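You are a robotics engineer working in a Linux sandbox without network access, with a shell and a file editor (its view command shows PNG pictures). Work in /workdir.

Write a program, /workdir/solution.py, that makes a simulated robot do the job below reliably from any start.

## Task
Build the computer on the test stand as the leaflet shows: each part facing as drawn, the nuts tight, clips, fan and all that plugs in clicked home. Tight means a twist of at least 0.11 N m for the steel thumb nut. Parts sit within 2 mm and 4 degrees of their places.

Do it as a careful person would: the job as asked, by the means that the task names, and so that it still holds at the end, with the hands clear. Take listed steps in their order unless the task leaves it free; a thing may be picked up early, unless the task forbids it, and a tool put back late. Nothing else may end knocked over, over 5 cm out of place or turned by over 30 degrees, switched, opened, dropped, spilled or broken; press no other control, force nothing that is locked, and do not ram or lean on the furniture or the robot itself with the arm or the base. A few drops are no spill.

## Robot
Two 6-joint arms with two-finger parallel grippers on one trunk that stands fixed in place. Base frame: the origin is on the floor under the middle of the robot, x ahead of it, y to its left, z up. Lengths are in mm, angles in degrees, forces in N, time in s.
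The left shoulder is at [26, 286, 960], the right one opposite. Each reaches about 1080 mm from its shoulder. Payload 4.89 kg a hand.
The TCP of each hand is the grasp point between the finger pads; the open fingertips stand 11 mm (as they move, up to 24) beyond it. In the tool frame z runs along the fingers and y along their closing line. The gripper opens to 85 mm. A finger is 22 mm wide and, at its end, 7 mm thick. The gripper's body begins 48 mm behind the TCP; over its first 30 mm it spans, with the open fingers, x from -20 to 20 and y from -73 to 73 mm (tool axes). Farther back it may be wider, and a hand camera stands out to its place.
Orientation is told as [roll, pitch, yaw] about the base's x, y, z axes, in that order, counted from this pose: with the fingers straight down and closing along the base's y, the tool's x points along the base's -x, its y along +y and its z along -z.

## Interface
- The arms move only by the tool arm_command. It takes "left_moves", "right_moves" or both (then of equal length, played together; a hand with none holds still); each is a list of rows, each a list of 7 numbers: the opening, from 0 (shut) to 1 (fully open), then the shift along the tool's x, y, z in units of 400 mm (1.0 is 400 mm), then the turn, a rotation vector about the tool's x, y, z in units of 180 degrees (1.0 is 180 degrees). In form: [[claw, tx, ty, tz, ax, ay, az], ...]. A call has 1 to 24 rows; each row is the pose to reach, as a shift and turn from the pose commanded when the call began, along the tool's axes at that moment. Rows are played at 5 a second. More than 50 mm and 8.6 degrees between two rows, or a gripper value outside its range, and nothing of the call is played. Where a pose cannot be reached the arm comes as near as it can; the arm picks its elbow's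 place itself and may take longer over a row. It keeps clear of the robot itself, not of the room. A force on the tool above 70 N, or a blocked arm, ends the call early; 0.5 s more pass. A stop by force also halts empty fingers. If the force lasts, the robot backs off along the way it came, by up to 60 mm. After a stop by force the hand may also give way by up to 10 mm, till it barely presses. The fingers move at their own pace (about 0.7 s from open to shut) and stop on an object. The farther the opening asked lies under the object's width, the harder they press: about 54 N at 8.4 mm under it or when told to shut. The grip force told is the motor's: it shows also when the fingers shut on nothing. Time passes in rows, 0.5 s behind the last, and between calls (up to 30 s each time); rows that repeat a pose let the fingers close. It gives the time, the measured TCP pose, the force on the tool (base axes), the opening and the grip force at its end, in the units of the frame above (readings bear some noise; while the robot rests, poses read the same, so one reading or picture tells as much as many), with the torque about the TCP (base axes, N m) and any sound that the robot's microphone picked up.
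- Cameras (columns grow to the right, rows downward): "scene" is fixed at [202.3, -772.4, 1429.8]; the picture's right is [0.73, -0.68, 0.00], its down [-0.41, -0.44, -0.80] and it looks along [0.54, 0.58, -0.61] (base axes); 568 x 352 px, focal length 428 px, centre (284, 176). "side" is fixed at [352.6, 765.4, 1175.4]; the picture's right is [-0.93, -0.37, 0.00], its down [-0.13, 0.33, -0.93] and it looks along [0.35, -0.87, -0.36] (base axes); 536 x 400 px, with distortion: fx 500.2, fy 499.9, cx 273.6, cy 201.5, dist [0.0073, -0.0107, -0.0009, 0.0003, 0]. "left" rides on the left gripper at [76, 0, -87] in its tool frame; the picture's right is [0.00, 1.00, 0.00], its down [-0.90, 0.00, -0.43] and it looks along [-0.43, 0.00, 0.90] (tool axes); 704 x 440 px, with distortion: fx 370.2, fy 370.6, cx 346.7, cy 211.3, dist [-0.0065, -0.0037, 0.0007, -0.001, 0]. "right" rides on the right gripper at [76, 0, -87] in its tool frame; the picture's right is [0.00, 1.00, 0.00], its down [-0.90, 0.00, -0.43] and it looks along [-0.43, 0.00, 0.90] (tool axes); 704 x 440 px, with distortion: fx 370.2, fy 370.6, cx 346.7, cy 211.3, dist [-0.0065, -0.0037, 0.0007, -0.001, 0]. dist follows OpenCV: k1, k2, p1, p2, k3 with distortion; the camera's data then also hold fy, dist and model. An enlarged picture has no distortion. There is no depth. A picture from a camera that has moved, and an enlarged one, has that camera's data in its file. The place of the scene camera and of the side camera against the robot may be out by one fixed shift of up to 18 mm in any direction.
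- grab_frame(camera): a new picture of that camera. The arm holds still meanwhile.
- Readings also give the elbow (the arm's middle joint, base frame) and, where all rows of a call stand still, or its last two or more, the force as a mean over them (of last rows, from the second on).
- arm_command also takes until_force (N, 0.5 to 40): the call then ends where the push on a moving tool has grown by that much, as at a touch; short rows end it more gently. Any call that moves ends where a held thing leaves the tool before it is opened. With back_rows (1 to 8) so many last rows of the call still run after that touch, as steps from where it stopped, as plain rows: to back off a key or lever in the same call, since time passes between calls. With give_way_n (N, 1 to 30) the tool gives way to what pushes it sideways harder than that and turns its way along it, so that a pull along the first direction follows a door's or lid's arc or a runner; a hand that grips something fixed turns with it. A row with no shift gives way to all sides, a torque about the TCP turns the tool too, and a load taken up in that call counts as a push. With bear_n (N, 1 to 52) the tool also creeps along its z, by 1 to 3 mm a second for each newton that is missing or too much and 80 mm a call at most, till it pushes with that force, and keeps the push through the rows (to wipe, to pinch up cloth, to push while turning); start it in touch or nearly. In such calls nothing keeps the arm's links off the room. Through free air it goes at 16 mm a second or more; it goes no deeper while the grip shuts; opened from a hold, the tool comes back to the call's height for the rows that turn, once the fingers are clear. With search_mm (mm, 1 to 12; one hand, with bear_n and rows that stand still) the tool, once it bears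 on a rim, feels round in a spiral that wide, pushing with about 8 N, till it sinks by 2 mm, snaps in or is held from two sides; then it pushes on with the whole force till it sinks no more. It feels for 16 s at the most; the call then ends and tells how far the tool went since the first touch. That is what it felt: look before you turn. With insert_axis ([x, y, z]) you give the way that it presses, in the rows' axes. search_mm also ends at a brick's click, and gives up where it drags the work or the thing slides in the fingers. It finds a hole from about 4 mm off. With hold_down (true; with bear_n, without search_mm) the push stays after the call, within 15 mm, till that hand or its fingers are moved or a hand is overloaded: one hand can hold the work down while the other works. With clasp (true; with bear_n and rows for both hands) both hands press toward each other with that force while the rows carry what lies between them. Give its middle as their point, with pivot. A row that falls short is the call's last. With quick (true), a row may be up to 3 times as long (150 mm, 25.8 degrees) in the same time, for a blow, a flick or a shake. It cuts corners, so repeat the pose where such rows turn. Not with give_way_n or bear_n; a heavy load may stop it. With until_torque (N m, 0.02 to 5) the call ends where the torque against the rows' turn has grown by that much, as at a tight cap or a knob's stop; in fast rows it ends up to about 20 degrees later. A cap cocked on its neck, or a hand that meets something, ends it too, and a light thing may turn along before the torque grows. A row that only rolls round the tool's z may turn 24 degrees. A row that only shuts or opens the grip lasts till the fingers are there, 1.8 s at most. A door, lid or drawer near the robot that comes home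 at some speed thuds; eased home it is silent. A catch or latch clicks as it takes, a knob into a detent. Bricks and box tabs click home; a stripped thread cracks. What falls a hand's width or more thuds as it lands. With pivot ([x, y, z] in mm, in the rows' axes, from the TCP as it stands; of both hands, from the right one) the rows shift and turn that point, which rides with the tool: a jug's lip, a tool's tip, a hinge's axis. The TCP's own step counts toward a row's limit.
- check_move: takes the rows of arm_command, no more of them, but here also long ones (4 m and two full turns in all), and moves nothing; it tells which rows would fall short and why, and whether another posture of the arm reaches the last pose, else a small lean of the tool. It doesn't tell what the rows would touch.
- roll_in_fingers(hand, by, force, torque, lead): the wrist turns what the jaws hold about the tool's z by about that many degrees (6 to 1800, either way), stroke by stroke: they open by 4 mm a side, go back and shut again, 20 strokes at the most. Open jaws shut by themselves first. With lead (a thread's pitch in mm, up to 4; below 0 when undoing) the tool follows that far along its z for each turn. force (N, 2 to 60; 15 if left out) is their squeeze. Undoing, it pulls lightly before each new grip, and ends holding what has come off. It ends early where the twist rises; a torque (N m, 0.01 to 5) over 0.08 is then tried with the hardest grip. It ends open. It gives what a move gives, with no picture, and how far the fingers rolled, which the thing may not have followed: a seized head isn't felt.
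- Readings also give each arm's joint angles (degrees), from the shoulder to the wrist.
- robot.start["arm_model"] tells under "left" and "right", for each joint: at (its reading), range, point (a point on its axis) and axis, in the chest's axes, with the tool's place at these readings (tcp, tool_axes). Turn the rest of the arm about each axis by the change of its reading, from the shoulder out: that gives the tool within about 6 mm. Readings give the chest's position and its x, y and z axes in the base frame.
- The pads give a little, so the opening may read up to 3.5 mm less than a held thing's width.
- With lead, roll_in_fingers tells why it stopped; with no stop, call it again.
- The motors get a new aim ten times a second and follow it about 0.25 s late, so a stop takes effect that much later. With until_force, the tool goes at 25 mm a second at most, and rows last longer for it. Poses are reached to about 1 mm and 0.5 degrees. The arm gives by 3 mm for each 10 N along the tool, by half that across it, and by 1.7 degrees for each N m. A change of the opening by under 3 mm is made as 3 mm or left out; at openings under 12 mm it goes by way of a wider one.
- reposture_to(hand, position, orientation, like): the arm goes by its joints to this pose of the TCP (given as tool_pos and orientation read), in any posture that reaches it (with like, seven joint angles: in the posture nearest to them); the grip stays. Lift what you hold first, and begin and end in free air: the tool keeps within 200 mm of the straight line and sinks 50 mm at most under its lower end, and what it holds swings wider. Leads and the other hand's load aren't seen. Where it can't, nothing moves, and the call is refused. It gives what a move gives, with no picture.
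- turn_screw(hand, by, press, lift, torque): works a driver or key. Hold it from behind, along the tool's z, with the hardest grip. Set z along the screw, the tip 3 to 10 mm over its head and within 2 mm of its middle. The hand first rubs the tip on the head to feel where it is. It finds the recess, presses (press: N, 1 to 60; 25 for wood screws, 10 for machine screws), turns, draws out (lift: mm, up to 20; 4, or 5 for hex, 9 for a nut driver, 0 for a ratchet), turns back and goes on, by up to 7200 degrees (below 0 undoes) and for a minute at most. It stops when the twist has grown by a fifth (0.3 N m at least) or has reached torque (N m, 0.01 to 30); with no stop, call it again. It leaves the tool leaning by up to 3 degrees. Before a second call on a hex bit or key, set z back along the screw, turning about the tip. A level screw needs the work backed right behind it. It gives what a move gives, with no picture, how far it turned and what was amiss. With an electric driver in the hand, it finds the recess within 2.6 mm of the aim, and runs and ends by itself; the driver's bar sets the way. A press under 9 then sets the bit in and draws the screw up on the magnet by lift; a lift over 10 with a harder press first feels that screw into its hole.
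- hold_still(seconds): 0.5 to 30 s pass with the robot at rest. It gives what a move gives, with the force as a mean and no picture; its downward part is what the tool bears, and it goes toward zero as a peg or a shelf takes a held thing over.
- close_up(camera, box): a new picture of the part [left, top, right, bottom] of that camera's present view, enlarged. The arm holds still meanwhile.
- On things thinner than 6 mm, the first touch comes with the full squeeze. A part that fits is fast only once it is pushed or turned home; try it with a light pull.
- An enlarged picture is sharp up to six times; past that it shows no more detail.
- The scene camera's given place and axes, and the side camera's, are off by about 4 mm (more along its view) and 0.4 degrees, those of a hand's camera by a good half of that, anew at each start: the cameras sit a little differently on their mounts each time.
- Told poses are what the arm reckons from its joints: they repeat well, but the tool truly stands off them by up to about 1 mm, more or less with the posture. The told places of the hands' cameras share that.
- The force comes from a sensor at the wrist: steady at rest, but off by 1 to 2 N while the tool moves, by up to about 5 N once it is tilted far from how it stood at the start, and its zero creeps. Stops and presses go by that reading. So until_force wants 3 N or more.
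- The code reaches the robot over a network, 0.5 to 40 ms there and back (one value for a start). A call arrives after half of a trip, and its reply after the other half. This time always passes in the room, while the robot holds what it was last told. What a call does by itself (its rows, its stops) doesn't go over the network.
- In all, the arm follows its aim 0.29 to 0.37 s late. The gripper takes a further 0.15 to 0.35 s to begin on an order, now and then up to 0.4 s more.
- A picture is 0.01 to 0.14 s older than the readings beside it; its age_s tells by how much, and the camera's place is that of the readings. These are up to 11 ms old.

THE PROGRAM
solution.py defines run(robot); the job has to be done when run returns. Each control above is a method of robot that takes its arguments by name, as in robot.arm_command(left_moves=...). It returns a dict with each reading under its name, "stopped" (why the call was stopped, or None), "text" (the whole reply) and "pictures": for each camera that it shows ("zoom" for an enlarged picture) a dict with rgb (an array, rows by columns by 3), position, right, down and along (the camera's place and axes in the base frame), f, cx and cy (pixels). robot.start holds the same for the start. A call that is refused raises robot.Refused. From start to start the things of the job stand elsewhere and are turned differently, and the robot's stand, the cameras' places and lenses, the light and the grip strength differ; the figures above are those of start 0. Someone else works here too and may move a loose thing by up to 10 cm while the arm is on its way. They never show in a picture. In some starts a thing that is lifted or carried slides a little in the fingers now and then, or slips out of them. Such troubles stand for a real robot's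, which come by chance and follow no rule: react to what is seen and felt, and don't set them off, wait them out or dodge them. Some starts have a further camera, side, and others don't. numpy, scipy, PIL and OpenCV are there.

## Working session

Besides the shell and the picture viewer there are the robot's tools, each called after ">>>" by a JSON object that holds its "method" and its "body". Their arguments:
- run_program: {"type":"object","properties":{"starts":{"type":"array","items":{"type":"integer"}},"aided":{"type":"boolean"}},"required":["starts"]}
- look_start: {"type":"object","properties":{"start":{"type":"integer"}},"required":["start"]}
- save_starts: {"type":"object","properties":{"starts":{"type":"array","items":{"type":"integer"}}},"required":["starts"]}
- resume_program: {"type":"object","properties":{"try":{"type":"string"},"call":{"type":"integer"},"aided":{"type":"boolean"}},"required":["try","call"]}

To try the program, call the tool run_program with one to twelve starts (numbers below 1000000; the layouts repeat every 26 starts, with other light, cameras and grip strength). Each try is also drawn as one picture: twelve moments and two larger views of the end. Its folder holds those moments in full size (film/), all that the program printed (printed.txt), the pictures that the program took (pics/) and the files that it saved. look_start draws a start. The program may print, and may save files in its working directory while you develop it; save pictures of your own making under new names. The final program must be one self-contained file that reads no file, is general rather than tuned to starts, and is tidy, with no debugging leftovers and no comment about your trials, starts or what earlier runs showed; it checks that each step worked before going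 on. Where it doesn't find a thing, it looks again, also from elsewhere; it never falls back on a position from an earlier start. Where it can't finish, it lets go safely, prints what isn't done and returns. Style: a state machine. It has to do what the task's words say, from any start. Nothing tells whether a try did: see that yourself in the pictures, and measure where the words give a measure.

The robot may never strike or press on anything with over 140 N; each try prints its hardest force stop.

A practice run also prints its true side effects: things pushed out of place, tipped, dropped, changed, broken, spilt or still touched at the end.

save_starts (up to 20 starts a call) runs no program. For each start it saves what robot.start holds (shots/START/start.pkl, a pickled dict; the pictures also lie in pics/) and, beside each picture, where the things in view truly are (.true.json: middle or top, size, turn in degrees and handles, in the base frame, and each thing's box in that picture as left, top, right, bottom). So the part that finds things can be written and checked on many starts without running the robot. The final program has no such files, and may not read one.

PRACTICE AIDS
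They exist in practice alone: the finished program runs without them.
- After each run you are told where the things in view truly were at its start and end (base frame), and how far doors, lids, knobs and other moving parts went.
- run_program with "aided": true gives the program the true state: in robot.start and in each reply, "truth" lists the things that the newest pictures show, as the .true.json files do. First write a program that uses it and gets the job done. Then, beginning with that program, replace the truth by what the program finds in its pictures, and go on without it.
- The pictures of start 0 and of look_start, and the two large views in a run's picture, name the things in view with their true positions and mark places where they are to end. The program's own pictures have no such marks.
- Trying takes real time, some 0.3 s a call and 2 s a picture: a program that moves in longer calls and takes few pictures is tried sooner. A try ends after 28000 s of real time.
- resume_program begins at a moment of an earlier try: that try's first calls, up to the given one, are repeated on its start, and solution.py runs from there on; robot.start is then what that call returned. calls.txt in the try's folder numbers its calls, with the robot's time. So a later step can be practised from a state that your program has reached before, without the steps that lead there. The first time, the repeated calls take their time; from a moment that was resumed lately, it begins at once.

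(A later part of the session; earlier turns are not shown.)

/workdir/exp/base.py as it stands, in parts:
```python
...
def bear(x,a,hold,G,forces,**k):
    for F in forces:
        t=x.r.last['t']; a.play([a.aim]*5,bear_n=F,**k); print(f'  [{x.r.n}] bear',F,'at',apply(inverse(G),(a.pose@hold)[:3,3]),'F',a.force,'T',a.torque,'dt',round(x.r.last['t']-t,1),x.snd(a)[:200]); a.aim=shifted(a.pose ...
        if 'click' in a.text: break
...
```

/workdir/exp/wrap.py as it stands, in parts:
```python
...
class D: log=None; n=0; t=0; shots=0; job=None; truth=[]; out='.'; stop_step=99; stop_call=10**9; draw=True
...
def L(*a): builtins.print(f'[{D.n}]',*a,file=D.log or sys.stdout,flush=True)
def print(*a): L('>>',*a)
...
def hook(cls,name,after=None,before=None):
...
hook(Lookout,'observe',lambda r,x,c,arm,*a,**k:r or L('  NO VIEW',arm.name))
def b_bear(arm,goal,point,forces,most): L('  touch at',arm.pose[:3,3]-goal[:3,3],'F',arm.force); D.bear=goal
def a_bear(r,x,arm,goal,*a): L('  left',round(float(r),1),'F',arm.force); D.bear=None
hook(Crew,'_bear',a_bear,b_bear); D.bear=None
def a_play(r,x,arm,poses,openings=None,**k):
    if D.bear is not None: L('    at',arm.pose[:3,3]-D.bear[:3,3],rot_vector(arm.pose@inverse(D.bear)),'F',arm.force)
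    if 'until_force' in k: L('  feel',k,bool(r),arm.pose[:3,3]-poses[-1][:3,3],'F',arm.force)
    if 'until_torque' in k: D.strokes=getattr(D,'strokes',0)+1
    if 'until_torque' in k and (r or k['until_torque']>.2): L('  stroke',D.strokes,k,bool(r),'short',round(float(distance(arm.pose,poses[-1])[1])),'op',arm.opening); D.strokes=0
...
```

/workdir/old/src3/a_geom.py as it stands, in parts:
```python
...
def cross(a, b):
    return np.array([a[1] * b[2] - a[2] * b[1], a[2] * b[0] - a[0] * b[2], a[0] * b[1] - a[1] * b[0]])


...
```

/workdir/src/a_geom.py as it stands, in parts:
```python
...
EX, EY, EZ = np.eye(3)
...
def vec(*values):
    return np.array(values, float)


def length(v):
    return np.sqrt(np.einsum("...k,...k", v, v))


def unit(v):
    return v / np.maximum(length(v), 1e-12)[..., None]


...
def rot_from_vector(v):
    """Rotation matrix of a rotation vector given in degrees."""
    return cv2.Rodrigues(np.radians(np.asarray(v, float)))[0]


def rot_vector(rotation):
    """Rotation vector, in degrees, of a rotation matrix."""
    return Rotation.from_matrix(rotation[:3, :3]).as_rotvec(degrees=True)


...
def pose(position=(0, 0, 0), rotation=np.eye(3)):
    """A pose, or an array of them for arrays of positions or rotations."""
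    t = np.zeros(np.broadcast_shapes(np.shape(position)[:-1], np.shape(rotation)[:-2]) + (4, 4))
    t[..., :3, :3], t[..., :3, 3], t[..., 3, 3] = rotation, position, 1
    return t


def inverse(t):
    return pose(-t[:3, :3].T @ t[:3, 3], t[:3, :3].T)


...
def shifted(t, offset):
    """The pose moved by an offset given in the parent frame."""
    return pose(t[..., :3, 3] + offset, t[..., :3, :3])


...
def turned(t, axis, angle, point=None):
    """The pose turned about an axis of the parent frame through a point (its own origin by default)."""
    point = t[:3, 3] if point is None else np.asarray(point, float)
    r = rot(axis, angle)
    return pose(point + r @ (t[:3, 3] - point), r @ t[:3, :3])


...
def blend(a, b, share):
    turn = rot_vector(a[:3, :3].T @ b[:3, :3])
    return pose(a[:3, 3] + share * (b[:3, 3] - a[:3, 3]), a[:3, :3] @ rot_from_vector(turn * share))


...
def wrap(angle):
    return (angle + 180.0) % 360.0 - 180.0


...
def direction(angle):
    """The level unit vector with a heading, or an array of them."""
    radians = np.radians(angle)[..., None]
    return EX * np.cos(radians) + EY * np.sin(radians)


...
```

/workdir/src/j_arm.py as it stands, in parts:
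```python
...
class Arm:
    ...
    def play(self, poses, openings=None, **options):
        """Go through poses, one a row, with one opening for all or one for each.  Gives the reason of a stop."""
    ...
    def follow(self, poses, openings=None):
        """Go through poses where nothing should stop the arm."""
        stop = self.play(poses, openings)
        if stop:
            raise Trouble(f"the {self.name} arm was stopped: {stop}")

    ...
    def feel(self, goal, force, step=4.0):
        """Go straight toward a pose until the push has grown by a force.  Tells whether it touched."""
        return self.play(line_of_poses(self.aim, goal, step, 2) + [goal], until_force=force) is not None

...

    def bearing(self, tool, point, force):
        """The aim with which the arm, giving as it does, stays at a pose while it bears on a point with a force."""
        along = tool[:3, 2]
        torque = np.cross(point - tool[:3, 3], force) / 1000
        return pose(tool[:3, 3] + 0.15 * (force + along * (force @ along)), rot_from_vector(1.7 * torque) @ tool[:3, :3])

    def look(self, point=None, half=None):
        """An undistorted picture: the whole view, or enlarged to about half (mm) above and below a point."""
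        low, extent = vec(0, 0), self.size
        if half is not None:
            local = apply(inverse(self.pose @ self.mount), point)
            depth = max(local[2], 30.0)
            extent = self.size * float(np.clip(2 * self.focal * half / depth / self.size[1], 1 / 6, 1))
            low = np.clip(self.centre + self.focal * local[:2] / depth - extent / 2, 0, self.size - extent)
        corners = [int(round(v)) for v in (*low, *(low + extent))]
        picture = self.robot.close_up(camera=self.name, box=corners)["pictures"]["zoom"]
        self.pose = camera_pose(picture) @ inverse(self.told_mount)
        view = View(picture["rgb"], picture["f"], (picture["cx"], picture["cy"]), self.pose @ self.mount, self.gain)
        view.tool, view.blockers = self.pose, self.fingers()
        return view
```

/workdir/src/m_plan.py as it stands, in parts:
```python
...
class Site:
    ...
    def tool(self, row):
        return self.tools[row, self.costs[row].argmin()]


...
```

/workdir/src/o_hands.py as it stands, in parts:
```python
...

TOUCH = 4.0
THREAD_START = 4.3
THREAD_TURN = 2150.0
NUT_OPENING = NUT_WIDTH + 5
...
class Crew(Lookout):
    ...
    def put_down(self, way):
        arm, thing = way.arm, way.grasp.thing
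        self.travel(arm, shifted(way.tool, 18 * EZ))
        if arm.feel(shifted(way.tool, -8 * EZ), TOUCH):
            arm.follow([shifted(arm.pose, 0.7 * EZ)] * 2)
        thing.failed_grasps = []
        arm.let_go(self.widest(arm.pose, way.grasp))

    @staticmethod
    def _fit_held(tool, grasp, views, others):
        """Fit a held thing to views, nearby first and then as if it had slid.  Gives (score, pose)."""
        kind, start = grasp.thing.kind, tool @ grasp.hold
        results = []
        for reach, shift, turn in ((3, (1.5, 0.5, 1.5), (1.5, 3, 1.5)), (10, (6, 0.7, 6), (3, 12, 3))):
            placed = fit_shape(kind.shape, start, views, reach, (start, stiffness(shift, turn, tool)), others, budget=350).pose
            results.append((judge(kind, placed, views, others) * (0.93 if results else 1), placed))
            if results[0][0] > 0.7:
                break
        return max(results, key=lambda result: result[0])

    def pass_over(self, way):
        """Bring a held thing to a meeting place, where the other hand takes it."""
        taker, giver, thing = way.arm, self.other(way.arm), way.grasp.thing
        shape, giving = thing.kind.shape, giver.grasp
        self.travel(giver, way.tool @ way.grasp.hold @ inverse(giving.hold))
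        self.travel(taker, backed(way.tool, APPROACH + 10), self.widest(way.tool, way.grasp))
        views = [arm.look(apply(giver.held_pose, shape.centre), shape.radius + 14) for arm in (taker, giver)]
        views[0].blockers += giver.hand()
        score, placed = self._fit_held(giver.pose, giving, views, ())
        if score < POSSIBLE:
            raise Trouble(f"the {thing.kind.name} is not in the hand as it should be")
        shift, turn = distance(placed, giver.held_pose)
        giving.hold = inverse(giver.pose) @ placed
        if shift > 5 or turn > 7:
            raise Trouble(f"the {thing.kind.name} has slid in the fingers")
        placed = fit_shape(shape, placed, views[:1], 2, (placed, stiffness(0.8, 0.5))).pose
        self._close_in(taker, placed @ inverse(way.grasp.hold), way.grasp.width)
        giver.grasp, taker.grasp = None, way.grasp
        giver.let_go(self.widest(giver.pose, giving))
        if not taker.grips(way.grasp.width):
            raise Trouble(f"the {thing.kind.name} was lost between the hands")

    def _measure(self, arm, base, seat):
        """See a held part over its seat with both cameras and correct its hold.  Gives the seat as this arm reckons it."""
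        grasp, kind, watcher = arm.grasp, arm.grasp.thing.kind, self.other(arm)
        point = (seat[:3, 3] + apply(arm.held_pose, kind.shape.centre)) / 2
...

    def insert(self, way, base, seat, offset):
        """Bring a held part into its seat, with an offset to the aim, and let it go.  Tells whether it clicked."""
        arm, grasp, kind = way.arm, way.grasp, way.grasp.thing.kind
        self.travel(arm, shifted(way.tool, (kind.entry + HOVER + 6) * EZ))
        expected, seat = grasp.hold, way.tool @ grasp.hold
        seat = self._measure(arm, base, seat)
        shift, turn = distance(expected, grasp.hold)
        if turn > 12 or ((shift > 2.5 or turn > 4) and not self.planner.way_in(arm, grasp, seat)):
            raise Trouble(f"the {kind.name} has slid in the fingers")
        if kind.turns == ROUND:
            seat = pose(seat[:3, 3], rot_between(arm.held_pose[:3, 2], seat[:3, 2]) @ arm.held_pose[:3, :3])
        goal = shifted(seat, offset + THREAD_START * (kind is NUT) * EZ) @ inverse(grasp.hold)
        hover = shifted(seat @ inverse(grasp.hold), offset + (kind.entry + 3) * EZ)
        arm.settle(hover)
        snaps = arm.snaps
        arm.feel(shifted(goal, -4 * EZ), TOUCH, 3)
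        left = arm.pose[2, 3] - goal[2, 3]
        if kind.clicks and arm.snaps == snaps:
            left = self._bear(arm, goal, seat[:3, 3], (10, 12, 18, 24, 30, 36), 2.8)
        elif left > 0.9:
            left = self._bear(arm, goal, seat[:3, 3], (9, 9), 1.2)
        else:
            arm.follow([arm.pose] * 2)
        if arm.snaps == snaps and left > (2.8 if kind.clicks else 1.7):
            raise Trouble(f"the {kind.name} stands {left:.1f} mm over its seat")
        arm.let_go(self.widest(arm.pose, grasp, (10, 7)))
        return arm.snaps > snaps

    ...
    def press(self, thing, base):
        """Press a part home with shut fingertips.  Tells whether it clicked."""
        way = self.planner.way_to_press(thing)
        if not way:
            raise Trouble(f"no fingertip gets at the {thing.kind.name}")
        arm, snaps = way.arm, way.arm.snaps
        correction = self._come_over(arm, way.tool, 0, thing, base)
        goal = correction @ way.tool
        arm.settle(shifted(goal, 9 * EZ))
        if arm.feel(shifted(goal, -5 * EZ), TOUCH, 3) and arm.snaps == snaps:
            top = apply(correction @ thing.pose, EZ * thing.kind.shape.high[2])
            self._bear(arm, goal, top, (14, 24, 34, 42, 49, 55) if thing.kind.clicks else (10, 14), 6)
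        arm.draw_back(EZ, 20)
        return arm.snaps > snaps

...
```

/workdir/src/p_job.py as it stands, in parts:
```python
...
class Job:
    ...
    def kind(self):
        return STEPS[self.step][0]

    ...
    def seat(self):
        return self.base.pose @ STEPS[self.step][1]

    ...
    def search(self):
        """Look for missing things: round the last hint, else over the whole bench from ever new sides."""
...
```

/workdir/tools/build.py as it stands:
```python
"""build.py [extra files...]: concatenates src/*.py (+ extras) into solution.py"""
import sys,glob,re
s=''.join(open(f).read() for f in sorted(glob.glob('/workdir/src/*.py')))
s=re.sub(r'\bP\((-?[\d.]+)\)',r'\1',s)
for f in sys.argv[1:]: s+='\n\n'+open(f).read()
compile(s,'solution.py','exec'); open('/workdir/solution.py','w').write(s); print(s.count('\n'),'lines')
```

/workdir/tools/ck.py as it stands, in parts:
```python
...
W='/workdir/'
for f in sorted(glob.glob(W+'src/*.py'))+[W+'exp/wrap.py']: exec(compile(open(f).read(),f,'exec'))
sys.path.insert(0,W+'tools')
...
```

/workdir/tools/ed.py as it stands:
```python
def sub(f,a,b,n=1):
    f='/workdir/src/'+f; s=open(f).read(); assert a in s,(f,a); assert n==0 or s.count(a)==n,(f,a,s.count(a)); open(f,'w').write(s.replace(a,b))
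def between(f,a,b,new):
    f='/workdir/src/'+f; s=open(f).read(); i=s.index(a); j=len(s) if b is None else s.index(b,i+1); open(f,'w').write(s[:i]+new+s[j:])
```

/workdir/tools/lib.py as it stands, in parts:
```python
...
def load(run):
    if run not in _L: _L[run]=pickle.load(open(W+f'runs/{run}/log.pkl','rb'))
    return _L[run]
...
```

```bash
cd /workdir; export OMP_NUM_THREADS=1; cat > /tmp/comp2.py <<'E'
import pickle,numpy as np
from scipy.optimize import nnls
np.set_printoptions(suppress=True,precision=2,linewidth=160)
R=pickle.load(open('/tmp/comp.pkl','rb'))
def basis(J,p):
    # J: mm/deg, deg/deg ; wrench: N, Nm -> joint torque Nm
    Jt=np.vstack([J[:3]*57.3/1000,J[3:]])
    B=[np.outer(J[:,k],Jt[:,k]) for k in range(6)]
    a=p[:3,2]; Z=np.zeros((6,6))
    for M,o in((np.outer(a,a),0),(np.eye(3)-np.outer(a,a),0),(np.eye(3),3)):
        X=Z.copy(); X[o:o+3,o:o+3]=M; B.append(X)
    return B
for use in (list(range(6)),list(range(9)),[6,7,8]):
    A=[];y=[]
    for run,n,name,q,J,d,f,t,p in R:
        if np.linalg.norm(f)<8: continue
        B=basis(J,p); A.append(np.array([B[k]@np.r_[f,t] for k in use]).T); y.append(d)
    A=np.array(A);y=np.array(y); c,_=nnls(A.reshape(-1,len(use)),y.ravel()); r=y-A@c
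    print(len(y),np.round(c,4),'rms',r.std(0),'mean',r.mean(0))
for run,n,name,q,J,d,f,t,p in R:
    if np.linalg.norm(f)>12: print(run[4:],n,name[0],'tilt',round(np.degrees(np.arccos(-p[2,2]))),'d',d,'f',f,'t',t)
E
python /tmp/comp2.py | head -40
```

```text
76 [0.02 0.04 0.   0.   0.01 0.36] rms [0.6  0.67 0.55 0.28 0.23 0.19] mean [-1.18 -0.33  0.22 -0.03  0.13 -0.01]
76 [0.   0.02 0.   0.04 0.06 0.   0.28 0.14 0.68] rms [0.35 0.32 0.55 0.21 0.16 0.17] mean [-0.04 -0.1   0.03  0.03 -0.11 -0.01]
76 [0.57 0.33 0.01] rms [0.78 0.66 0.78 0.28 0.18 0.19] mean [ 1.49  0.21  0.52  0.06 -0.39 -0.02]
start0 604 r tilt 6 d [ 0.09 -0.41  5.38 -0.01 -0.42 -0.2 ] f [-1.2 -2.1 12. ] t [-0.01 -0.06 -0.01]
start0 605 r tilt 6 d [ 0.21 -0.51  7.17  0.11 -0.43 -0.2 ] f [-3.  -1.5 14. ] t [-0.01 -0.06 -0.01]
start0 606 r tilt 6 d [ 0.23 -0.51  8.86  0.13 -0.45 -0.1 ] f [-4.3 -1.7 17.5] t [-0.02  0.01 -0.01]
start0 607 r tilt 6 d [ 0.14 -0.51 10.75  0.15 -0.47 -0.1 ] f [-5.6 -2.  21. ] t [-0.02  0.03  0.  ]
start0 618 r tilt 1 d [ 0.25  0.02  7.1   0.39 -0.21  0.29] f [-2.5 -1.  11.8] t [-0.01  0.17 -0.05]
start0 619 r tilt 1 d [ 0.24  0.02 10.1   0.4  -0.21  0.29] f [-3.9 -1.6 17. ] t [-0.01  0.2  -0.08]
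start0 620 r tilt 1 d [ 0.24  0.12 12.5   0.4  -0.31  0.19] f [-5.2 -2.  22.1] t [-0.08  0.29 -0.08]
start0 621 r tilt 1 d [ 0.04 -0.08 13.4   0.4  -0.11  0.29] f [-7.4 -3.1 25. ] t [-0.05  0.31 -0.03]
start0 699 r tilt 11 d [ 0.26 -0.64  9.94  0.3  -0.66  0.18] f [-2.9 -1.1 16. ] t [-0.04  0.14  0.01]
start0 700 r tilt 11 d [ 0.18 -0.74 11.4   0.33 -0.7   0.28] f [-5.  -1.2 19.1] t [-0.11  0.15  0.  ]
start0 735 r tilt 40 d [-0.59 -1.22  7.11  0.51 -0.44  0.19] f [-2.9 -3.3 11.9] t [0.19 0.   0.08]
start0 736 r tilt 40 d [-0.91 -1.2   8.33  0.29 -0.21  0.36] f [-6.2 -4.5 15.4] t [0.23 0.03 0.1 ]
start0 751 r tilt 5 d [ 0.4   0.09 10.16 -0.07 -0.27 -0.05] f [-2.1 -0.7 16.1] t [-0.02  0.24  0.  ]
start0 752 r tilt 5 d [ 0.4   0.16 11.35 -0.07 -0.29  0.05] f [-4.1 -0.9 19.5] t [-0.1   0.28  0.01]
start0 782 r tilt 11 d [-0.32 -0.28  8.76  0.31 -0.31 -0.02] f [-2.3 -1.4 14.5] t [-0.02  0.16 -0.07]
start0 783 r tilt 11 d [-0.48 -0.29 10.63  0.31 -0.33 -0.02] f [-3.1 -1.7 17.6] t [-0.03  0.18 -0.08]
start0 794 r tilt 6 d [ 0.22  0.29 10.06 -0.01 -0.45 -0.21] f [-4.6  0.9 16.7] t [-0.09  0.28 -0.12]
start0 795 r tilt 6 d [ 0.01  0.07 12.15  0.   -0.48 -0.21] f [-6.2  0.2 20.8] t [-0.09  0.33 -0.1 ]
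start0 796 r tilt 6 d [-0.08  0.14 14.54  0.03 -0.59 -0.21] f [-6.3  0.4 24.7] t [-0.12  0.39 -0.09]
start0 797 r tilt 6 d [-0.05  0.22 15.83  0.01 -0.51 -0.11] f [-7.9  0.2 25.8] t [-0.15  0.41 -0.08]
start8 758 l tilt 60 d [-0.3   0.74  6.84 -0.52 -0.44 -0.54] f [-4.4  1.1 11.7] t [-0.33 -0.14  0.  ]
start8 778 r tilt 10 d [ 0.47 -0.5  10.14  0.04 -0.56 -0.17] f [-3.3 -1.3 16.1] t [-0.04  0.08  0.02]
start8 779 r tilt 10 d [ 0.4  -0.61 12.31 -0.04 -0.42 -0.17] f [-3.2 -1.4 19.3] t [-0.06  0.11  0.01]
start8 780 r tilt 10 d [-0.06 -0.5  13.37 -0.07 -0.37 -0.17] f [-6.8 -3.7 22.9] t [-0.11  0.13  0.01]
start8 818 r tilt 50 d [-0.42 -1.33  6.58  0.76 -0.61  0.4 ] f [-4.1 -1.5 12.3] t [ 0.17 -0.08  0.09]
start8 845 r tilt 10 d [-0.2   0.24  6.99  0.17 -0.22  0.  ] f [-2.6 -1.1 11.9] t [-0.01  0.08  0.05]
start8 846 r tilt 10 d [-0.26  0.24  8.86  0.18 -0.22  0.  ] f [-3.9 -1.3 15. ] t [-0.04  0.07  0.06]
start8 847 r tilt 11 d [-0.22  0.34  9.63  0.08 -0.21 -0.12] f [-3.2 -1.3 16.9] t [-0.06  0.21  0.02]
start11 658 r tilt 11 d [ 0.81 -0.78  7.08  0.15 -0.37  0.01] f [ 0.2 -1.2 12.6] t [ 0.    0.05 -0.01]
start11 659 r tilt 11 d [ 1.18 -1.44  8.05  0.19 -0.18  0.05] f [-1.  -2.3 15. ] t [-0.03  0.08  0.04]
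start11 725 l tilt 49 d [-0.45  1.04  6.38 -0.29 -0.51 -0.18] f [-5.   1.8 10.8] t [-0.11  0.15 -0.09]
start11 726 l tilt 49 d [-0.58  1.31  7.66 -0.23 -0.64 -0.33] f [-4.6  3.1 14. ] t [-0.07  0.11 -0.07]
start11 740 r tilt 10 d [ 0.44  0.05 10.05  0.02 -0.48 -0.15] f [-3.2 -1.6 15.6] t [-0.15  0.09 -0.02]
start11 741 r tilt 10 d [ 0.67 -0.26 12.31  0.1  -0.6  -0.15] f [-3.3 -1.3 18.5] t [-0.14  0.12 -0.01]
start11 742 r tilt 11 d [ 0.42 -0.25 14.38  0.13 -0.86 -0.16] f [-3.2 -1.3 21. ] t [-0.19  0.05 -0.01]
start11 743 r tilt 10 d [-0.51 -0.53 15.25 -0.   -0.63 -0.16] f [-8.3 -4.8 25.3] t [-0.09  0.12 -0.01]
start11 828 r tilt 60 d [-0.69 -0.86  6.66  0.84 -0.64  0.14] f [-2.3 -1.6 12.5] t [ 0.19 -0.08  0.04]
```

```bash
cd /workdir; export OMP_NUM_THREADS=1; python - <<'E'
import sys; sys.path.insert(0,'tools')
from ed import *
between('j_arm.py','    def bearing(self','    def look(self','''    def bearing(self, tool, point, force):
        """The aim with which the arm, giving at wrist and shoulder, stays at a pose while it bears on a point with a force."""
        along, shoulder = tool[:3, 2], self.kinematics.base
        at_wrist, at_shoulder = (np.cross(point - pivot, force) / 1000 for pivot in (tool[:3, 3], shoulder))
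        aim = pose(tool[:3, 3] + 0.145 * (force + along * (force @ along)), rot_from_vector(1.7 * at_wrist) @ tool[:3, :3])
        return turned(aim, unit(at_shoulder), 0.023 * length(at_shoulder), shoulder)

''')
between('o_hands.py','    @staticmethod\n    def _bear(','    def insert(self','''    @staticmethod
    def _bear(arm, goal, point, forces):
        """Push down on a point with growing forces till a click."""
        snaps, start = arm.snaps, arm.pose[:3, 3] - goal[:3, 3]
        for force in forces:
            offset = vec(*start[:2], arm.pose[2, 3] - goal[2, 3])
            arm.follow([arm.bearing(shifted(goal, offset), point + offset, -force * EZ)] * 3)
            if arm.snaps > snaps:
                break
        arm.follow([shifted(goal, arm.pose[:3, 3] - goal[:3, 3])] * 2)

    @staticmethod
    def _work_in(arm, goal, point, low):
        """Help a part that has touched too high to find its way: bear on it, lead it round ever wider rings, and go down anew."""
        snaps, radius = arm.snaps, FIRST_RING
        for _ in range(8):
            start = arm.pose[:3, 3] - goal[:3, 3]
            if start[2] < low or arm.snaps > snaps or radius > WIDEST_RING:
                return
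            bearing = arm.bearing(shifted(goal, start), point + start, -RING_FORCE * EZ)
            arm.follow([bearing] * 2)
            arm.play([*shifted(bearing, radius * direction(np.arange(0, 400, 30))), bearing, bearing], until_force=RING_FORCE)
            offset = arm.pose[:3, 3] - goal[:3, 3]
            arm.follow([shifted(goal, offset)] * 2)
            sank = offset[2] < start[2] - 1.2
            if sank and offset[2] > low:
                arm.feel(shifted(goal, vec(*offset[:2], -6)), 2 * TOUCH, 3)
            radius = FIRST_RING if sank else radius + 0.9

''')
between('o_hands.py','        arm.feel(shifted(goal, -4 * EZ), TOUCH, 3)\n        left','        if arm.snaps == snaps and left >','''        arm.feel(shifted(goal, -4 * EZ), TOUCH, 3)
        if arm.snaps == snaps:
            self._work_in(arm, goal, seat[:3, 3], 2.6 if kind.clicks else 0.9)
        if kind.clicks and arm.snaps == snaps and arm.pose[2, 3] < goal[2, 3] + 3:
            self._bear(arm, goal, seat[:3, 3], (12, 22, 32))
        left = arm.pose[2, 3] - goal[2, 3]
''')
sub('o_hands.py','left > (2.8 if kind.clicks else 1.7)','left > (3 if kind.clicks else 1.7)')
sub('o_hands.py','(14, 24, 34, 42, 49, 55) if thing.kind.clicks else (10, 14), 6)','(15, 27, 38, 47, 54) if thing.kind.clicks else (10,))')
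sub('o_hands.py','TOUCH = 4.0\n','TOUCH = 4.0\nRING_FORCE, FIRST_RING, WIDEST_RING = 9.0, 1.3, 4.1\n')
p='exp/wrap.py'; s=open(p).read()
s=s.replace("def b_bear(arm,goal,point,forces,most):","def b_bear(arm,goal,*a):").replace("L('  left',round(float(r),1),'F',arm.force)","L('  left',arm.pose[:3,3]-goal[:3,3],'F',arm.force)").replace("hook(Crew,'_bear',a_bear,b_bear);","hook(Crew,'_bear',a_bear,b_bear); hook(Crew,'_work_in',a_bear,b_bear);")
s=s.replace("""    if D.bear is not None: L('    at',arm.pose[:3,3]-D.bear[:3,3],rot_vector(arm.pose@inverse(D.bear)),'F',arm.force)
    if 'until_force' in k:""","""    if D.bear is not None: L('    at',arm.pose[:3,3]-D.bear[:3,3],rot_vector(arm.pose@inverse(D.bear)),'F',arm.force,len(poses),k.get('until_force',''),'STOPPED'*bool(r))
    elif 'until_force' in k:""")
open(p,'w').write(s)
E
cat > cfg.py <<'E'
stop_step=99
resume="030_start0/ck/0813_carry.pkl"
E
python tools/build.py exp/wrap.py
```

```text
2924 lines
```

>>> {"method": "resume_program", "body": {"try": "030_start0", "call": 813}}

```text
start 0: the program ran to its end; ended at 2398 s after 219 calls; force stops 0; side effects: none; picture: runs/032_start0/film.png
truly, at the start (base frame, mm): mainboard middle [836.0, 263.0, 766.0], turned 94.0 degrees; processor middle [699.0, 20.0, 756.0], turned 1.0 degrees; finned cooler middle [685.0, -168.0, 758.0], turned 89.0 degrees; steel thumb nut middle [649.0, 299.0, 745.0], turned 78.0 degrees; steel thumb nut middle [627.0, -105.0, 745.0], turned 45.0 degrees; steel thumb nut middle [637.0, 115.0, 745.0], turned 32.0 degrees; steel thumb nut middle [632.0, -62.0, 745.0], turned 166.0 degrees; storage stick middle [693.0, -298.0, 745.0], turned -86.0 degrees; cooler clip middle [807.0, -142.0, 752.0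], turned 101.0 degrees; cooler clip middle [638.0, 160.0, 746.0], turned 169.0 degrees; cooler fan middle [676.0, -454.0, 747.0], turned 30.0 degrees; desktop memory module middle [890.0, -453.0, 764.0], turned -90.0 degrees; desktop memory module middle [890.0, -491.0, 764.0], turned -90.0 degrees; power module middle [924.0, -538.0, 745.0], turned -109.0 degrees; network card middle [1029.0, -461.0, 744.0], turned -151.0 degrees; graphics card middle [719.0, -553.0, 748.0], turned -20.0 degrees
truly, at the end (base frame, mm): mainboard middle [866.0, -121.0, 773.0], turned -90.0 degrees; finned cooler middle [913.0, -98.0, 788.0], turned -90.0 degrees; steel thumb nut middle [948.0, -223.0, 765.0], turned -56.0 degrees; steel thumb nut middle [948.0, -17.0, 765.0], turned 92.0 degrees; steel thumb nut middle [782.0, -223.0, 765.0], turned 145.0 degrees; steel thumb nut middle [782.0, -17.0, 765.0], turned -165.0 degrees; storage stick middle [864.0, -81.0, 767.0], turned -90.0 degrees; cooler clip middle [914.0, -53.0, 793.0], turned 141.0 degrees; cooler clip middle [914.0, -145.0, 793.0], turned -15.0 degrees; cooler fan middle [913.0, -98.0, 809.0], turned 90.0 degrees; desktop memory module middle [667.0, -172.0, 743.0], turned 115.0 degrees; desktop memory module middle [890.0, -491.0, 764.0], turned -90.0 degrees; power module middle [924.0, -538.0, 745.0], turned -109.0 degrees; network card middle [1029.0, -461.0, 744.0], turned -151.0 degrees; graphics card middle [719.0, -553.0, 748.0], turned -20.0 degrees; diagnostic card middle [698.0, 120.0, 756.0], turned 30.0 degrees
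step 11 calls 1032 t 2398 real 607 cpu 8 mem 191
```

```bash
cd /workdir; tools/lg 032_start0 813 885 130 | grep -v register
```

```text
[813] INSERT memory module step 11 t=0 cpu=0 r3/t0/w6 in part [  0.  -19.   42.2][180.  -0. -90.]
[820]   held 2 1.38 change in tool [-0.2 -0.9 -1. ] [ 1.7  0.4 -0. ]
[822]   feel {'until_force': 4.0} True [ 0.2 -0.2 16.5] F [ 1.  -0.4 -0.1]
[822]   touch at [ 0.2 -0.2 12.5] F [ 1.  -0.4 -0.1]
[823]     at [ 0.1 -0.2 11.6] [-0.1  0.   0.1] F [0.5 1.1 7.2] 2  
[824]     at [ 0.1 -0.2 11.5] [-0.1  0.1  0. ] F [0.1 1.  7. ] 16 9.0 
[825]     at [ 0.1 -0.2 11.5] [-0.1  0.1  0. ] F [ 0.8 -0.2  0.4] 2  
[826]     at [-0.1 -0.4 11.1] [ 0.1 -0.2  0. ] F [-0.1 -0.1  8.7] 2  
[827]     at [-0.1  0.2 11. ] [-0.  -0.1 -0.3] F [ 0.  -0.6 -0.3] 16 9.0 STOPPED
[828]     at [-0.1  0.2 11. ] [-0.  -0.1 -0.3] F [-0.2 -0.7 -0.7] 2  
[829]     at [ 0.1  0.2 11. ] [-0.  -0.1 -0.3] F [-3.2 -1.3 10.2] 2  
[830]     at [1.1 0.9 6.1] [-0.1  0.7 -0.4] F [-2.1 -2.   0.7] 16 9.0 STOPPED
[831]     at [0.7 2.9 6.3] [0.2 0.  0.1] F [-2.9 -1.7  2.2] 2  
[832]     at [0.8 2.8 6.1] [0.4 0.1 0.2] F [ 0.1 -0.2 -1.1] 6 8.0 STOPPED
[833]     at [0.8 2.9 6.1] [-0.4  0.1  0.1] F [-3.2 -0.5 12.6] 2  
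[834]     at [0.7 2.7 6. ] [-0.4  0.1  0.1] F [ 1.  -0.8 -1.1] 16 9.0 STOPPED
[835]     at [0.6 2.9 6.2] [-0.  -0.2  0.2] F [ 0.9  0.  -1. ] 2  
[836]     at [0.8 2.9 5.9] [-0.   0.3  0.1] F [-1.9 -0.6  8.6] 2  
[837]     at [0.9 3.  5.8] [-0.1  0.4  0.1] F [ 1.  -0.6  0.9] 16 9.0 STOPPED
[838]     at [0.5 3.  6.3] [-0.1 -0.1  0.1] F [ 0.4 -0.9  0. ] 2  
[839]     at [0.9 2.9 5.8] [0.3 0.4 0.1] F [ 1.  -1.1  8.1] 2  
[840]     at [0.7 3.2 5.7] [0.4 0.4 0. ] F [0.9 1.1 0.1] 16 9.0 STOPPED
[841]     at [0.9 2.6 6. ] [0.1 0.2 0.1] F [-1.1  1.   0.8] 2  
[842]     at [1.  2.3 5.8] [0.1 0.3 0.1] F [-1.3  0.1 10. ] 2  
[843]     at [0.9 2.  5.7] [0.1 0.3 0. ] F [ 0.4 -0.2 -0.4] 16 9.0 STOPPED
[844]     at [0.9 2.2 5.7] [0.1 0.3 0.1] F [ 0.7 -0.2 -0.3] 2  
[844]   left [0.9 2.2 5.7] F [ 0.7 -0.2 -0.3]
[844] >> insert: the memory module stands 5.7 mm over its seat
[845] INSERT memory module step 11 t=2071 cpu=1 r3/t2/w6 in part [  0.3 -19.5  41.1][178.3   0.4 -90.1]
[852]   held 2 1.14 change in tool [ 0.1  0.6 -0.4] [-1.2 -0.3  0. ]
[855]   feel {'until_force': 4.0} True [-0.3  0.2 16.6] F [ 0.7  0.  -1.3]
[855]   touch at [-0.3  0.2 12.6] F [ 0.7  0.  -1.3]
[856]     at [ 0.2  0.3 11.8] [-0.1  0.4  0.1] F [-1.6 -0.2  6.3] 2  
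[857]     at [ 0.2  0.4 11.7] [-0.1  0.4 -0. ] F [-2.2 -0.7  5. ] 16 9.0 
[858]     at [ 0.3  0.7 12.1] [-0.2  0.6 -0. ] F [-1.  -1.4 -1.1] 2  
[859]     at [ 0.2  0.5 11.6] [ 0.1  0.3 -0.1] F [-2.4 -1.8  6.5] 2  
[860]     at [0.5 3.  7.1] [ 0.2  0.7 -0. ] F [ 0.9 -0.3 -1.5] 16 9.0 STOPPED
[861]     at [0.4 3.1 7. ] [-0.1  0.4 -0. ] F [ 0.9 -0.6 -1.3] 2  
[862]     at [0.6 3.3 5.9] [-0.2  0.3 -0. ] F [ 0.8 -0.4 -1. ] 6 8.0 STOPPED
[863]     at [0.7 3.3 5.8] [-0.1  0.4 -0.1] F [ 0.1 -0.5  6.8] 2  
[864]     at [0.7 3.  5.6] [-0.1  0.4 -0.1] F [ 0.7 -0.3 -0.4] 16 9.0 STOPPED
[865]     at [0.7 2.9 5.6] [-0.1  0.4 -0.1] F [ 0.5 -0.2 -0.3] 2  
[866]     at [0.8 3.  5.6] [-0.2  0.5 -0.1] F [ 0.2 -0.3  8.1] 2  
[867]     at [0.7 2.9 5.5] [-0.1  0.4 -0. ] F [ 1.1 -0.6 -1.2] 16 9.0 STOPPED
[868]     at [0.7 2.9 5.5] [-0.2  0.4 -0.1] F [ 1.  -0.6 -1.1] 2  
[869]     at [0.8 3.  5.5] [-0.2  0.4 -0.1] F [-3.7 -1.2 10.3] 2  
[870]     at [0.7 3.2 5.4] [-0.1  0.3 -0.1] F [-0.2 -0.1 -0.6] 16 9.0 STOPPED
[871]     at [0.7 3.2 5.4] [-0.1  0.3 -0.1] F [ 0.5 -0.3 -0.9] 2  
[872]     at [0.8 3.3 5.4] [-0.2  0.3 -0.1] F [-2.2 -0.9  7.8] 2  
[873]     at [0.7 3.  5.4] [-0.1  0.4 -0. ] F [ 0.4 -0.7 -1. ] 16 9.0 STOPPED
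[874]     at [0.5 2.9 5.6] [ 0.2  0.1 -0.1] F [ 1.1 -0.2  0.2] 2  
[874]   left [0.5 2.9 5.6] F [ 1.1 -0.2  0.2]
[874] >> insert: the memory module stands 5.6 mm over its seat
[875] INSERT memory module step 11 t=2117 cpu=2 r4/t1/w6 in part [  0.  -19.2  40.9][179.5   0.1 -90. ]
[882]   held 2 1.31 change in tool [-0.1 -0.2 -0.8] [ 0.5 -0.5 -0. ]
[885]   feel {'until_force': 4.0} True [-0.   0.1 16. ] F [ 1.5  0.3 -0.9]
[885]   touch at [-0.   0.1 12. ] F [ 1.5  0.3 -0.9]
```

```bash
cd /workdir; python - <<'E'
import cv2,numpy as np,pickle
a=cv2.imread('runs/031_start0/o/0837_03_stuck2.jpg'); b=cv2.imread('runs/031_start0/o/0830_02_stuck.jpg'); c=cv2.imread('runs/031_start0/o/0851_04_end.jpg')
f=lambda im,x,y:cv2.resize(im[y-70:y+70,x-90:x+90],None,fx=3.5,fy=3.5,interpolation=cv2.INTER_CUBIC)
cv2.imwrite('v/a.png',np.vstack([np.hstack([f(a,340,230),f(b,335,235)]),np.hstack([f(b,1020,240),f(c,1035,180)])]))
f=open('runs/032_start0/replies.pkl','rb')
for i in range(20):
    n,name,r=pickle.load(f)
    if n in(822,830): print(r['text'])
E
```

```text
t: 2040.2
left_tool_pos: [471.3, 427.5, 1210.9]
left_orientation: [0.0, -11.8, 19.9]
left_ft_force: [0.2, 1.2, -0.3]
left_torque: [-0.13, 0.0, -0.01]
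left_opening: 84.8
left_grip_force: 0.0
left_joint angles: [-20.0, -19.8, 0.0, 99.9, 91.8, 90.0, -0.1]
left_elbow: [-73.0, 364.1, 1359.9]
right_tool_pos: [858.4, -173.1, 814.8]
right_orientation: [1.9, -0.3, 0.4]
right_ft_force: [1.0, -0.4, -0.1]
right_torque: [0.1, 0.1, 0.01]
right_opening: 6.5
right_grip_force: 52.6
right_joint angles: [7.4, 56.5, 0.0, 54.2, 111.3, 88.1, 7.0]
right_elbow: [410.8, -367.1, 1193.9]
right joints allow a turn about the tool's z of: [160.0, -180.0]
chest position: [0.0, 0.1, 959.9]
chest axes: [[1.0, 0.0, 0.0], [0.0, 1.0, 0.0], [0.0, 0.0, 1.0]]
stopped in row 5 (right hand): the force on the tool changed by as much as was asked; the commanded pose now lies on the row's line, as far along as the tool got
t: 2054.1
left_tool_pos: [471.2, 427.6, 1211.3]
left_orientation: [0.0, -11.8, 19.9]
left_ft_force: [0.0, 1.1, 0.3]
left_torque: [-0.13, -0.02, -0.02]
left_opening: 84.8
left_grip_force: 0.0
left_joint angles: [-20.1, -19.8, 0.0, 99.9, 91.8, 90.0, -0.1]
left_elbow: [-73.0, 364.1, 1359.9]
right_tool_pos: [859.3, -172.0, 808.4]
right_orientation: [1.7, 0.3, -0.4]
right_ft_force: [-2.1, -2.0, 0.7]
right_torque: [-0.03, 0.1, -0.05]
right_opening: 6.5
right_grip_force: 52.8
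right_joint angles: [7.5, 57.5, 0.0, 53.2, 110.6, 88.3, 8.0]
right_elbow: [413.9, -366.1, 1189.1]
right joints allow a turn about the tool's z of: [160.0, -180.0]
chest position: [-0.1, 0.1, 959.9]
chest axes: [[1.0, 0.0, 0.0001], [0.0, 1.0, 0.0], [-0.0001, 0.0, 1.0]]
stopped in row 4 (right hand): the force on the tool changed by as much as was asked; the commanded pose now lies on the row's line, as far along as the tool got
```

View /workdir/v/a.png

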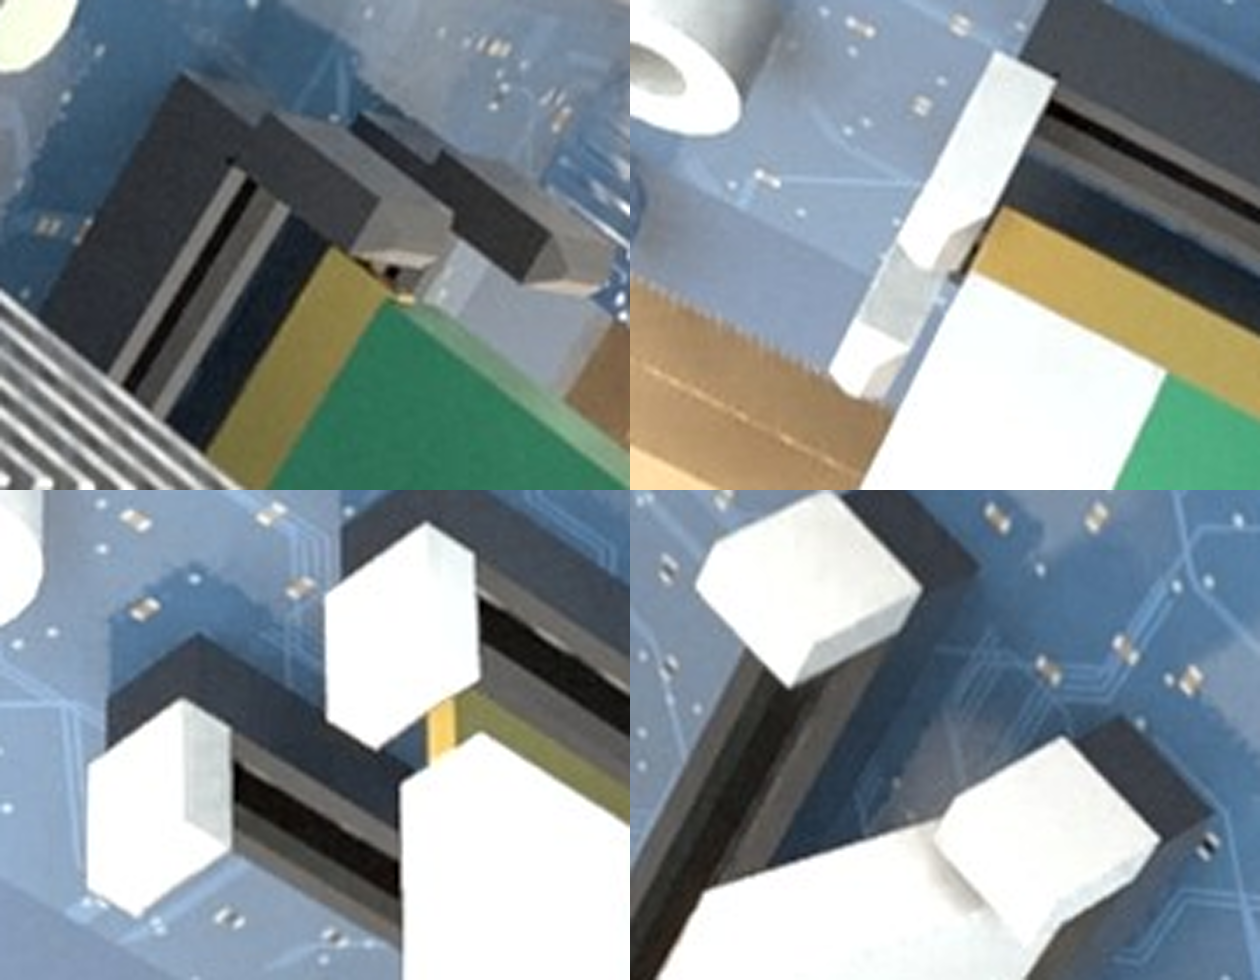

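```bash
cd /workdir; python - <<'E'
import pickle,numpy as np
np.set_printoptions(suppress=True,precision=2,linewidth=160)
for run,ns in (('032_start0',list(range(821,834))+list(range(854,864))),('030_start0',[821,823,835,837,847,849,859,861,871,873])):
  f=open(f'runs/{run}/replies.pkl','rb')
  while 1:
    try: n,name,r=pickle.load(f)
    except EOFError: break
    if n in ns and name=='arm_command': print(n,r['right_tool_pos'],r['right_orientation'],r['right_ft_force'],r['right_torque'],(r['stopped'] or '')[:17])
E
```

```text
821 [858.4, -173.4, 821.1] [1.9, -0.3, 0.4] [0.5, 0.0, -1.1] [0.0, 0.03, 0.03] 
822 [858.4, -173.1, 814.8] [1.9, -0.3, 0.4] [1.0, -0.4, -0.1] [0.1, 0.1, 0.01] stopped in row 5 
823 [858.3, -173.1, 813.9] [1.7, -0.4, 0.1] [0.5, 1.1, 7.2] [0.1, -0.02, 0.13] 
824 [858.3, -173.1, 813.8] [1.7, -0.3, 0.0] [0.1, 1.0, 7.0] [0.1, -0.04, 0.13] 
825 [858.3, -173.1, 813.8] [1.7, -0.3, 0.0] [0.8, -0.2, 0.4] [0.05, 0.06, 0.07] 
826 [858.1, -173.3, 813.4] [1.9, -0.6, 0.0] [-0.1, -0.1, 8.7] [0.14, -0.17, 0.27] 
827 [858.1, -172.7, 813.3] [1.8, -0.5, -0.3] [0.0, -0.6, -0.3] [0.08, 0.01, 0.05] stopped in row 15
828 [858.1, -172.7, 813.3] [1.8, -0.5, -0.3] [-0.2, -0.7, -0.7] [0.07, 0.04, 0.07] 
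829 [858.3, -172.7, 813.3] [1.8, -0.5, -0.3] [-3.2, -1.3, 10.2] [0.01, -0.06, 0.06] 
830 [859.3, -172.0, 808.4] [1.7, 0.3, -0.4] [-2.1, -2.0, 0.7] [-0.03, 0.1, -0.05] stopped in row 4 
831 [858.9, -170.0, 808.6] [2.0, -0.4, 0.1] [-2.9, -1.7, 2.2] [0.05, 0.28, 0.03] 
832 [859.0, -170.1, 808.4] [2.2, -0.3, 0.2] [0.1, -0.2, -1.1] [0.05, -0.05, 0.06] stopped in row 4 
833 [859.0, -170.0, 808.4] [1.4, -0.3, 0.1] [-3.2, -0.5, 12.6] [0.09, 0.42, 0.05] 
854 [858.9, -172.7, 820.5] [0.5, -0.2, 0.1] [0.4, -0.2, -1.1] [0.05, 0.01, 0.03] 
855 [858.4, -172.5, 814.6] [0.5, -0.2, 0.1] [0.7, 0.0, -1.3] [-0.01, 0.11, 0.01] stopped in row 4 
856 [858.9, -172.4, 813.8] [0.5, 0.3, 0.1] [-1.6, -0.2, 6.3] [0.01, -0.04, 0.03] 
857 [858.9, -172.3, 813.7] [0.5, 0.3, 0.0] [-2.2, -0.7, 5.0] [0.01, -0.04, 0.02] 
858 [859.0, -172.0, 814.1] [0.4, 0.5, 0.0] [-1.0, -1.4, -1.1] [-0.09, 0.2, 0.01] 
859 [858.9, -172.2, 813.6] [0.7, 0.2, -0.1] [-2.4, -1.8, 6.5] [0.02, -0.06, 0.04] 
860 [859.2, -169.7, 809.1] [0.8, 0.6, 0.0] [0.9, -0.3, -1.5] [0.07, 0.11, 0.01] stopped in row 5 
861 [859.1, -169.6, 809.0] [0.5, 0.3, 0.0] [0.9, -0.6, -1.3] [0.11, 0.08, 0.0] 
862 [859.3, -169.4, 807.9] [0.4, 0.2, 0.0] [0.8, -0.4, -1.0] [0.09, 0.08, 0.02] stopped in row 4 
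863 [859.4, -169.4, 807.8] [0.5, 0.3, -0.1] [0.1, -0.5, 6.8] [0.07, 0.0, 0.01] 
821 [857.8, -173.3, 821.5] [1.7, -0.3, 0.3] [0.6, -0.4, -1.1] [0.09, 0.03, 0.01] 
823 [858.3, -173.0, 814.6] [1.5, -0.3, 0.0] [1.0, 1.3, 4.5] [0.05, 0.01, 0.16] 
835 [858.1, -172.2, 821.0] [0.3, -0.8, 0.0] [0.7, -0.4, -1.1] [0.08, 0.05, 0.03] 
837 [858.2, -172.7, 814.8] [0.7, -0.6, 0.0] [-2.7, 0.1, 2.8] [0.08, -0.04, 0.03] 
847 [857.9, -174.5, 821.5] [0.7, -0.6, 0.0] [1.3, -0.3, -0.9] [0.06, 0.15, 0.03] 
849 [858.5, -174.2, 814.5] [0.6, -0.4, 0.0] [1.3, -2.2, 3.9] [0.02, -0.1, 0.07] 
859 [858.6, -171.6, 821.1] [1.3, -0.3, 0.0] [0.9, 0.0, -1.5] [0.03, 0.08, 0.03] 
861 [858.5, -171.0, 808.4] [1.0, -0.4, 0.0] [-1.0, -0.4, 5.1] [0.02, -0.17, 0.01] 
871 [859.3, -172.2, 821.4] [0.7, -0.6, 0.1] [0.6, -0.1, -0.7] [0.04, 0.04, 0.02] 
873 [859.7, -172.5, 817.8] [0.3, -0.7, 0.2] [-3.6, 0.3, 4.4] [0.05, -0.2, 0.06] 
```

```bash
cd /workdir; ls pics v | head -60; ls runs | tr '\n' ' ' | cut -c1-1500; cat tools/pic.py | head -30
```

```text
pics:

v:
a.png
b.png
c.png
cal0.pkl
cal1.pkl
cal10.pkl
cal11.pkl
cal12.pkl
cal13.pkl
cal14.pkl
cal15.pkl
cal16.pkl
cal17.pkl
cal18.pkl
cal19.pkl
cal2.pkl
cal20.pkl
cal21.pkl
cal22.pkl
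cal23.pkl
cal24.pkl
cal25.pkl
cal3.pkl
cal4.pkl
cal5.pkl
cal6.pkl
cal7.pkl
cal8.pkl
cal9.pkl
scene0.pkl
scene1.pkl
scene10.pkl
scene11.pkl
scene12.pkl
scene13.pkl
scene14.pkl
scene15.pkl
scene16.pkl
scene17.pkl
scene18.pkl
scene19.pkl
scene2.pkl
scene20.pkl
scene21.pkl
scene22.pkl
scene23.pkl
scene24.pkl
scene25.pkl
scene3.pkl
scene4.pkl
scene5.pkl
scene6.pkl
scene7.pkl
scene8.pkl
scene9.pkl
003_start0 004_start0 005_start0 006_start0 006_start3 007_start0 007_start1 007_start2 007_start3 008_start1 009_start21 010_start0 010_start2 011_start0 011_start2 011_start8 012_start0 012_start9 013_start1 013_start10 013_start11 013_start12 013_start13 013_start2 013_start3 013_start4 013_start5 013_start6 013_start7 013_start8 014_start14 014_start15 014_start16 014_start17 014_start18 014_start19 014_start20 014_start21 014_start22 014_start23 014_start24 014_start25 015_start0 016_start0 017_start0 018_start0 019_start0 020_start0 021_start0 022_start0 023_start0 024_start0 025_start0 026_start0 027_start0 027_start2 028_start0 029_start0 029_start2 030_start0 030_start1 030_start11 030_start12 030_start13 030_start2 030_start3 030_start4 030_start6 030_start8 031_start0 032_start0 
"""pics(run,a,b): list of (call,rgb) close-ups"""
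import pickle,cv2,glob,sys,numpy as np
def pics(run,a,b):
    f=open(f'/workdir/runs/{run}/replies.pkl','rb'); out=[]
    try:
        while 1:
            n,name,r=pickle.load(f)
            if a<=n<=b and name=='close_up': out.append((n,cv2.imdecode(r['pictures']['zoom']['rgb'],1)[:,:,::-1].copy()))
    except EOFError: pass
    return out
def lift(im,g=0.65): return (255*(im/255.)**g).astype(np.uint8)
if __name__=='__main__':
    sys.path.insert(0,'/workdir/tools'); from mont import mont
    P=pics(sys.argv[1],int(sys.argv[2]),int(sys.argv[3])); print([(n,p.shape) for n,p in P])
    mont([lift(p) for n,p in P],'/workdir/v/a.png',int(sys.argv[4]) if len(sys.argv)>4 else 2,float(sys.argv[5]) if len(sys.argv)>5 else 1,[str(n) for n,p in P])
```

```bash
cd /workdir; python - <<'E'
import sys; sys.path.insert(0,'tools')
from ed import *
between('j_arm.py','            if reply["stopped"]:\n','    def follow(','''            if reply["stopped"]:
                self.aim = self._aim_at_stop(reply["stopped"], [self.aim, *poses[piece]])
                return reply["stopped"]
            last = poses[piece][-1]
            self.aim = pose(last[:3, 3], rot_from_vector(rot_vector(last)))
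        return None

    def _aim_at_stop(self, reason, poses):
        """The commanded pose after a stop: the measured one, or as far along the row's line as the tool got."""
        row = re.search(r"row (\\d+).*row's line", reason)
        if not row:
            return self.pose
        for end in range(int(row[1]), 0, -1):
            way = poses[end][:3, 3] - poses[end - 1][:3, 3]
            share = (self.pose[:3, 3] - poses[end - 1][:3, 3]) @ way / max(way @ way, 1e-6)
            if length(way) > 0.1 and (share > 0 or end == 1):
                return blend(poses[end - 1], poses[end], min(share, 1))
        return self.pose

''')
E
head -20 src/a_geom.py
python - <<'E'
import pickle,glob,collections,re
c=collections.Counter()
for d in glob.glob('/workdir/runs/030_start[08]')+['/workdir/runs/030_start2']:
  f=open(d+'/replies.pkl','rb')
  while 1:
    try: n,name,r=pickle.load(f)
    except EOFError: break
    if n>0 and r.get('stopped'): c[re.sub(r'\d+|left|right','#',r['stopped'])]+=1
for k,v in c.items(): print(v,k)
E
```

```text
import enum
import functools
import itertools
import math

import cv2
import numpy as np
from scipy import ndimage
from scipy.spatial import ConvexHull
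from scipy.spatial.transform import Rotation

# ----------------------------------------------------------------------------
# Geometry.  Poses are 4x4 matrices; lengths are in mm and angles in degrees.
# ----------------------------------------------------------------------------

EX, EY, EZ = np.eye(3)
FINGERS_DOWN = np.diag([-1.0, 1.0, -1.0])


def vec(*values):
64 stopped in row # (# hand): the force on the tool changed by as much as was asked; the commanded pose now lies on the row's line, as far along as the tool got
21 stopped in row # (# hand): the torque grew by the amount asked; the commanded pose is now the measured one
```

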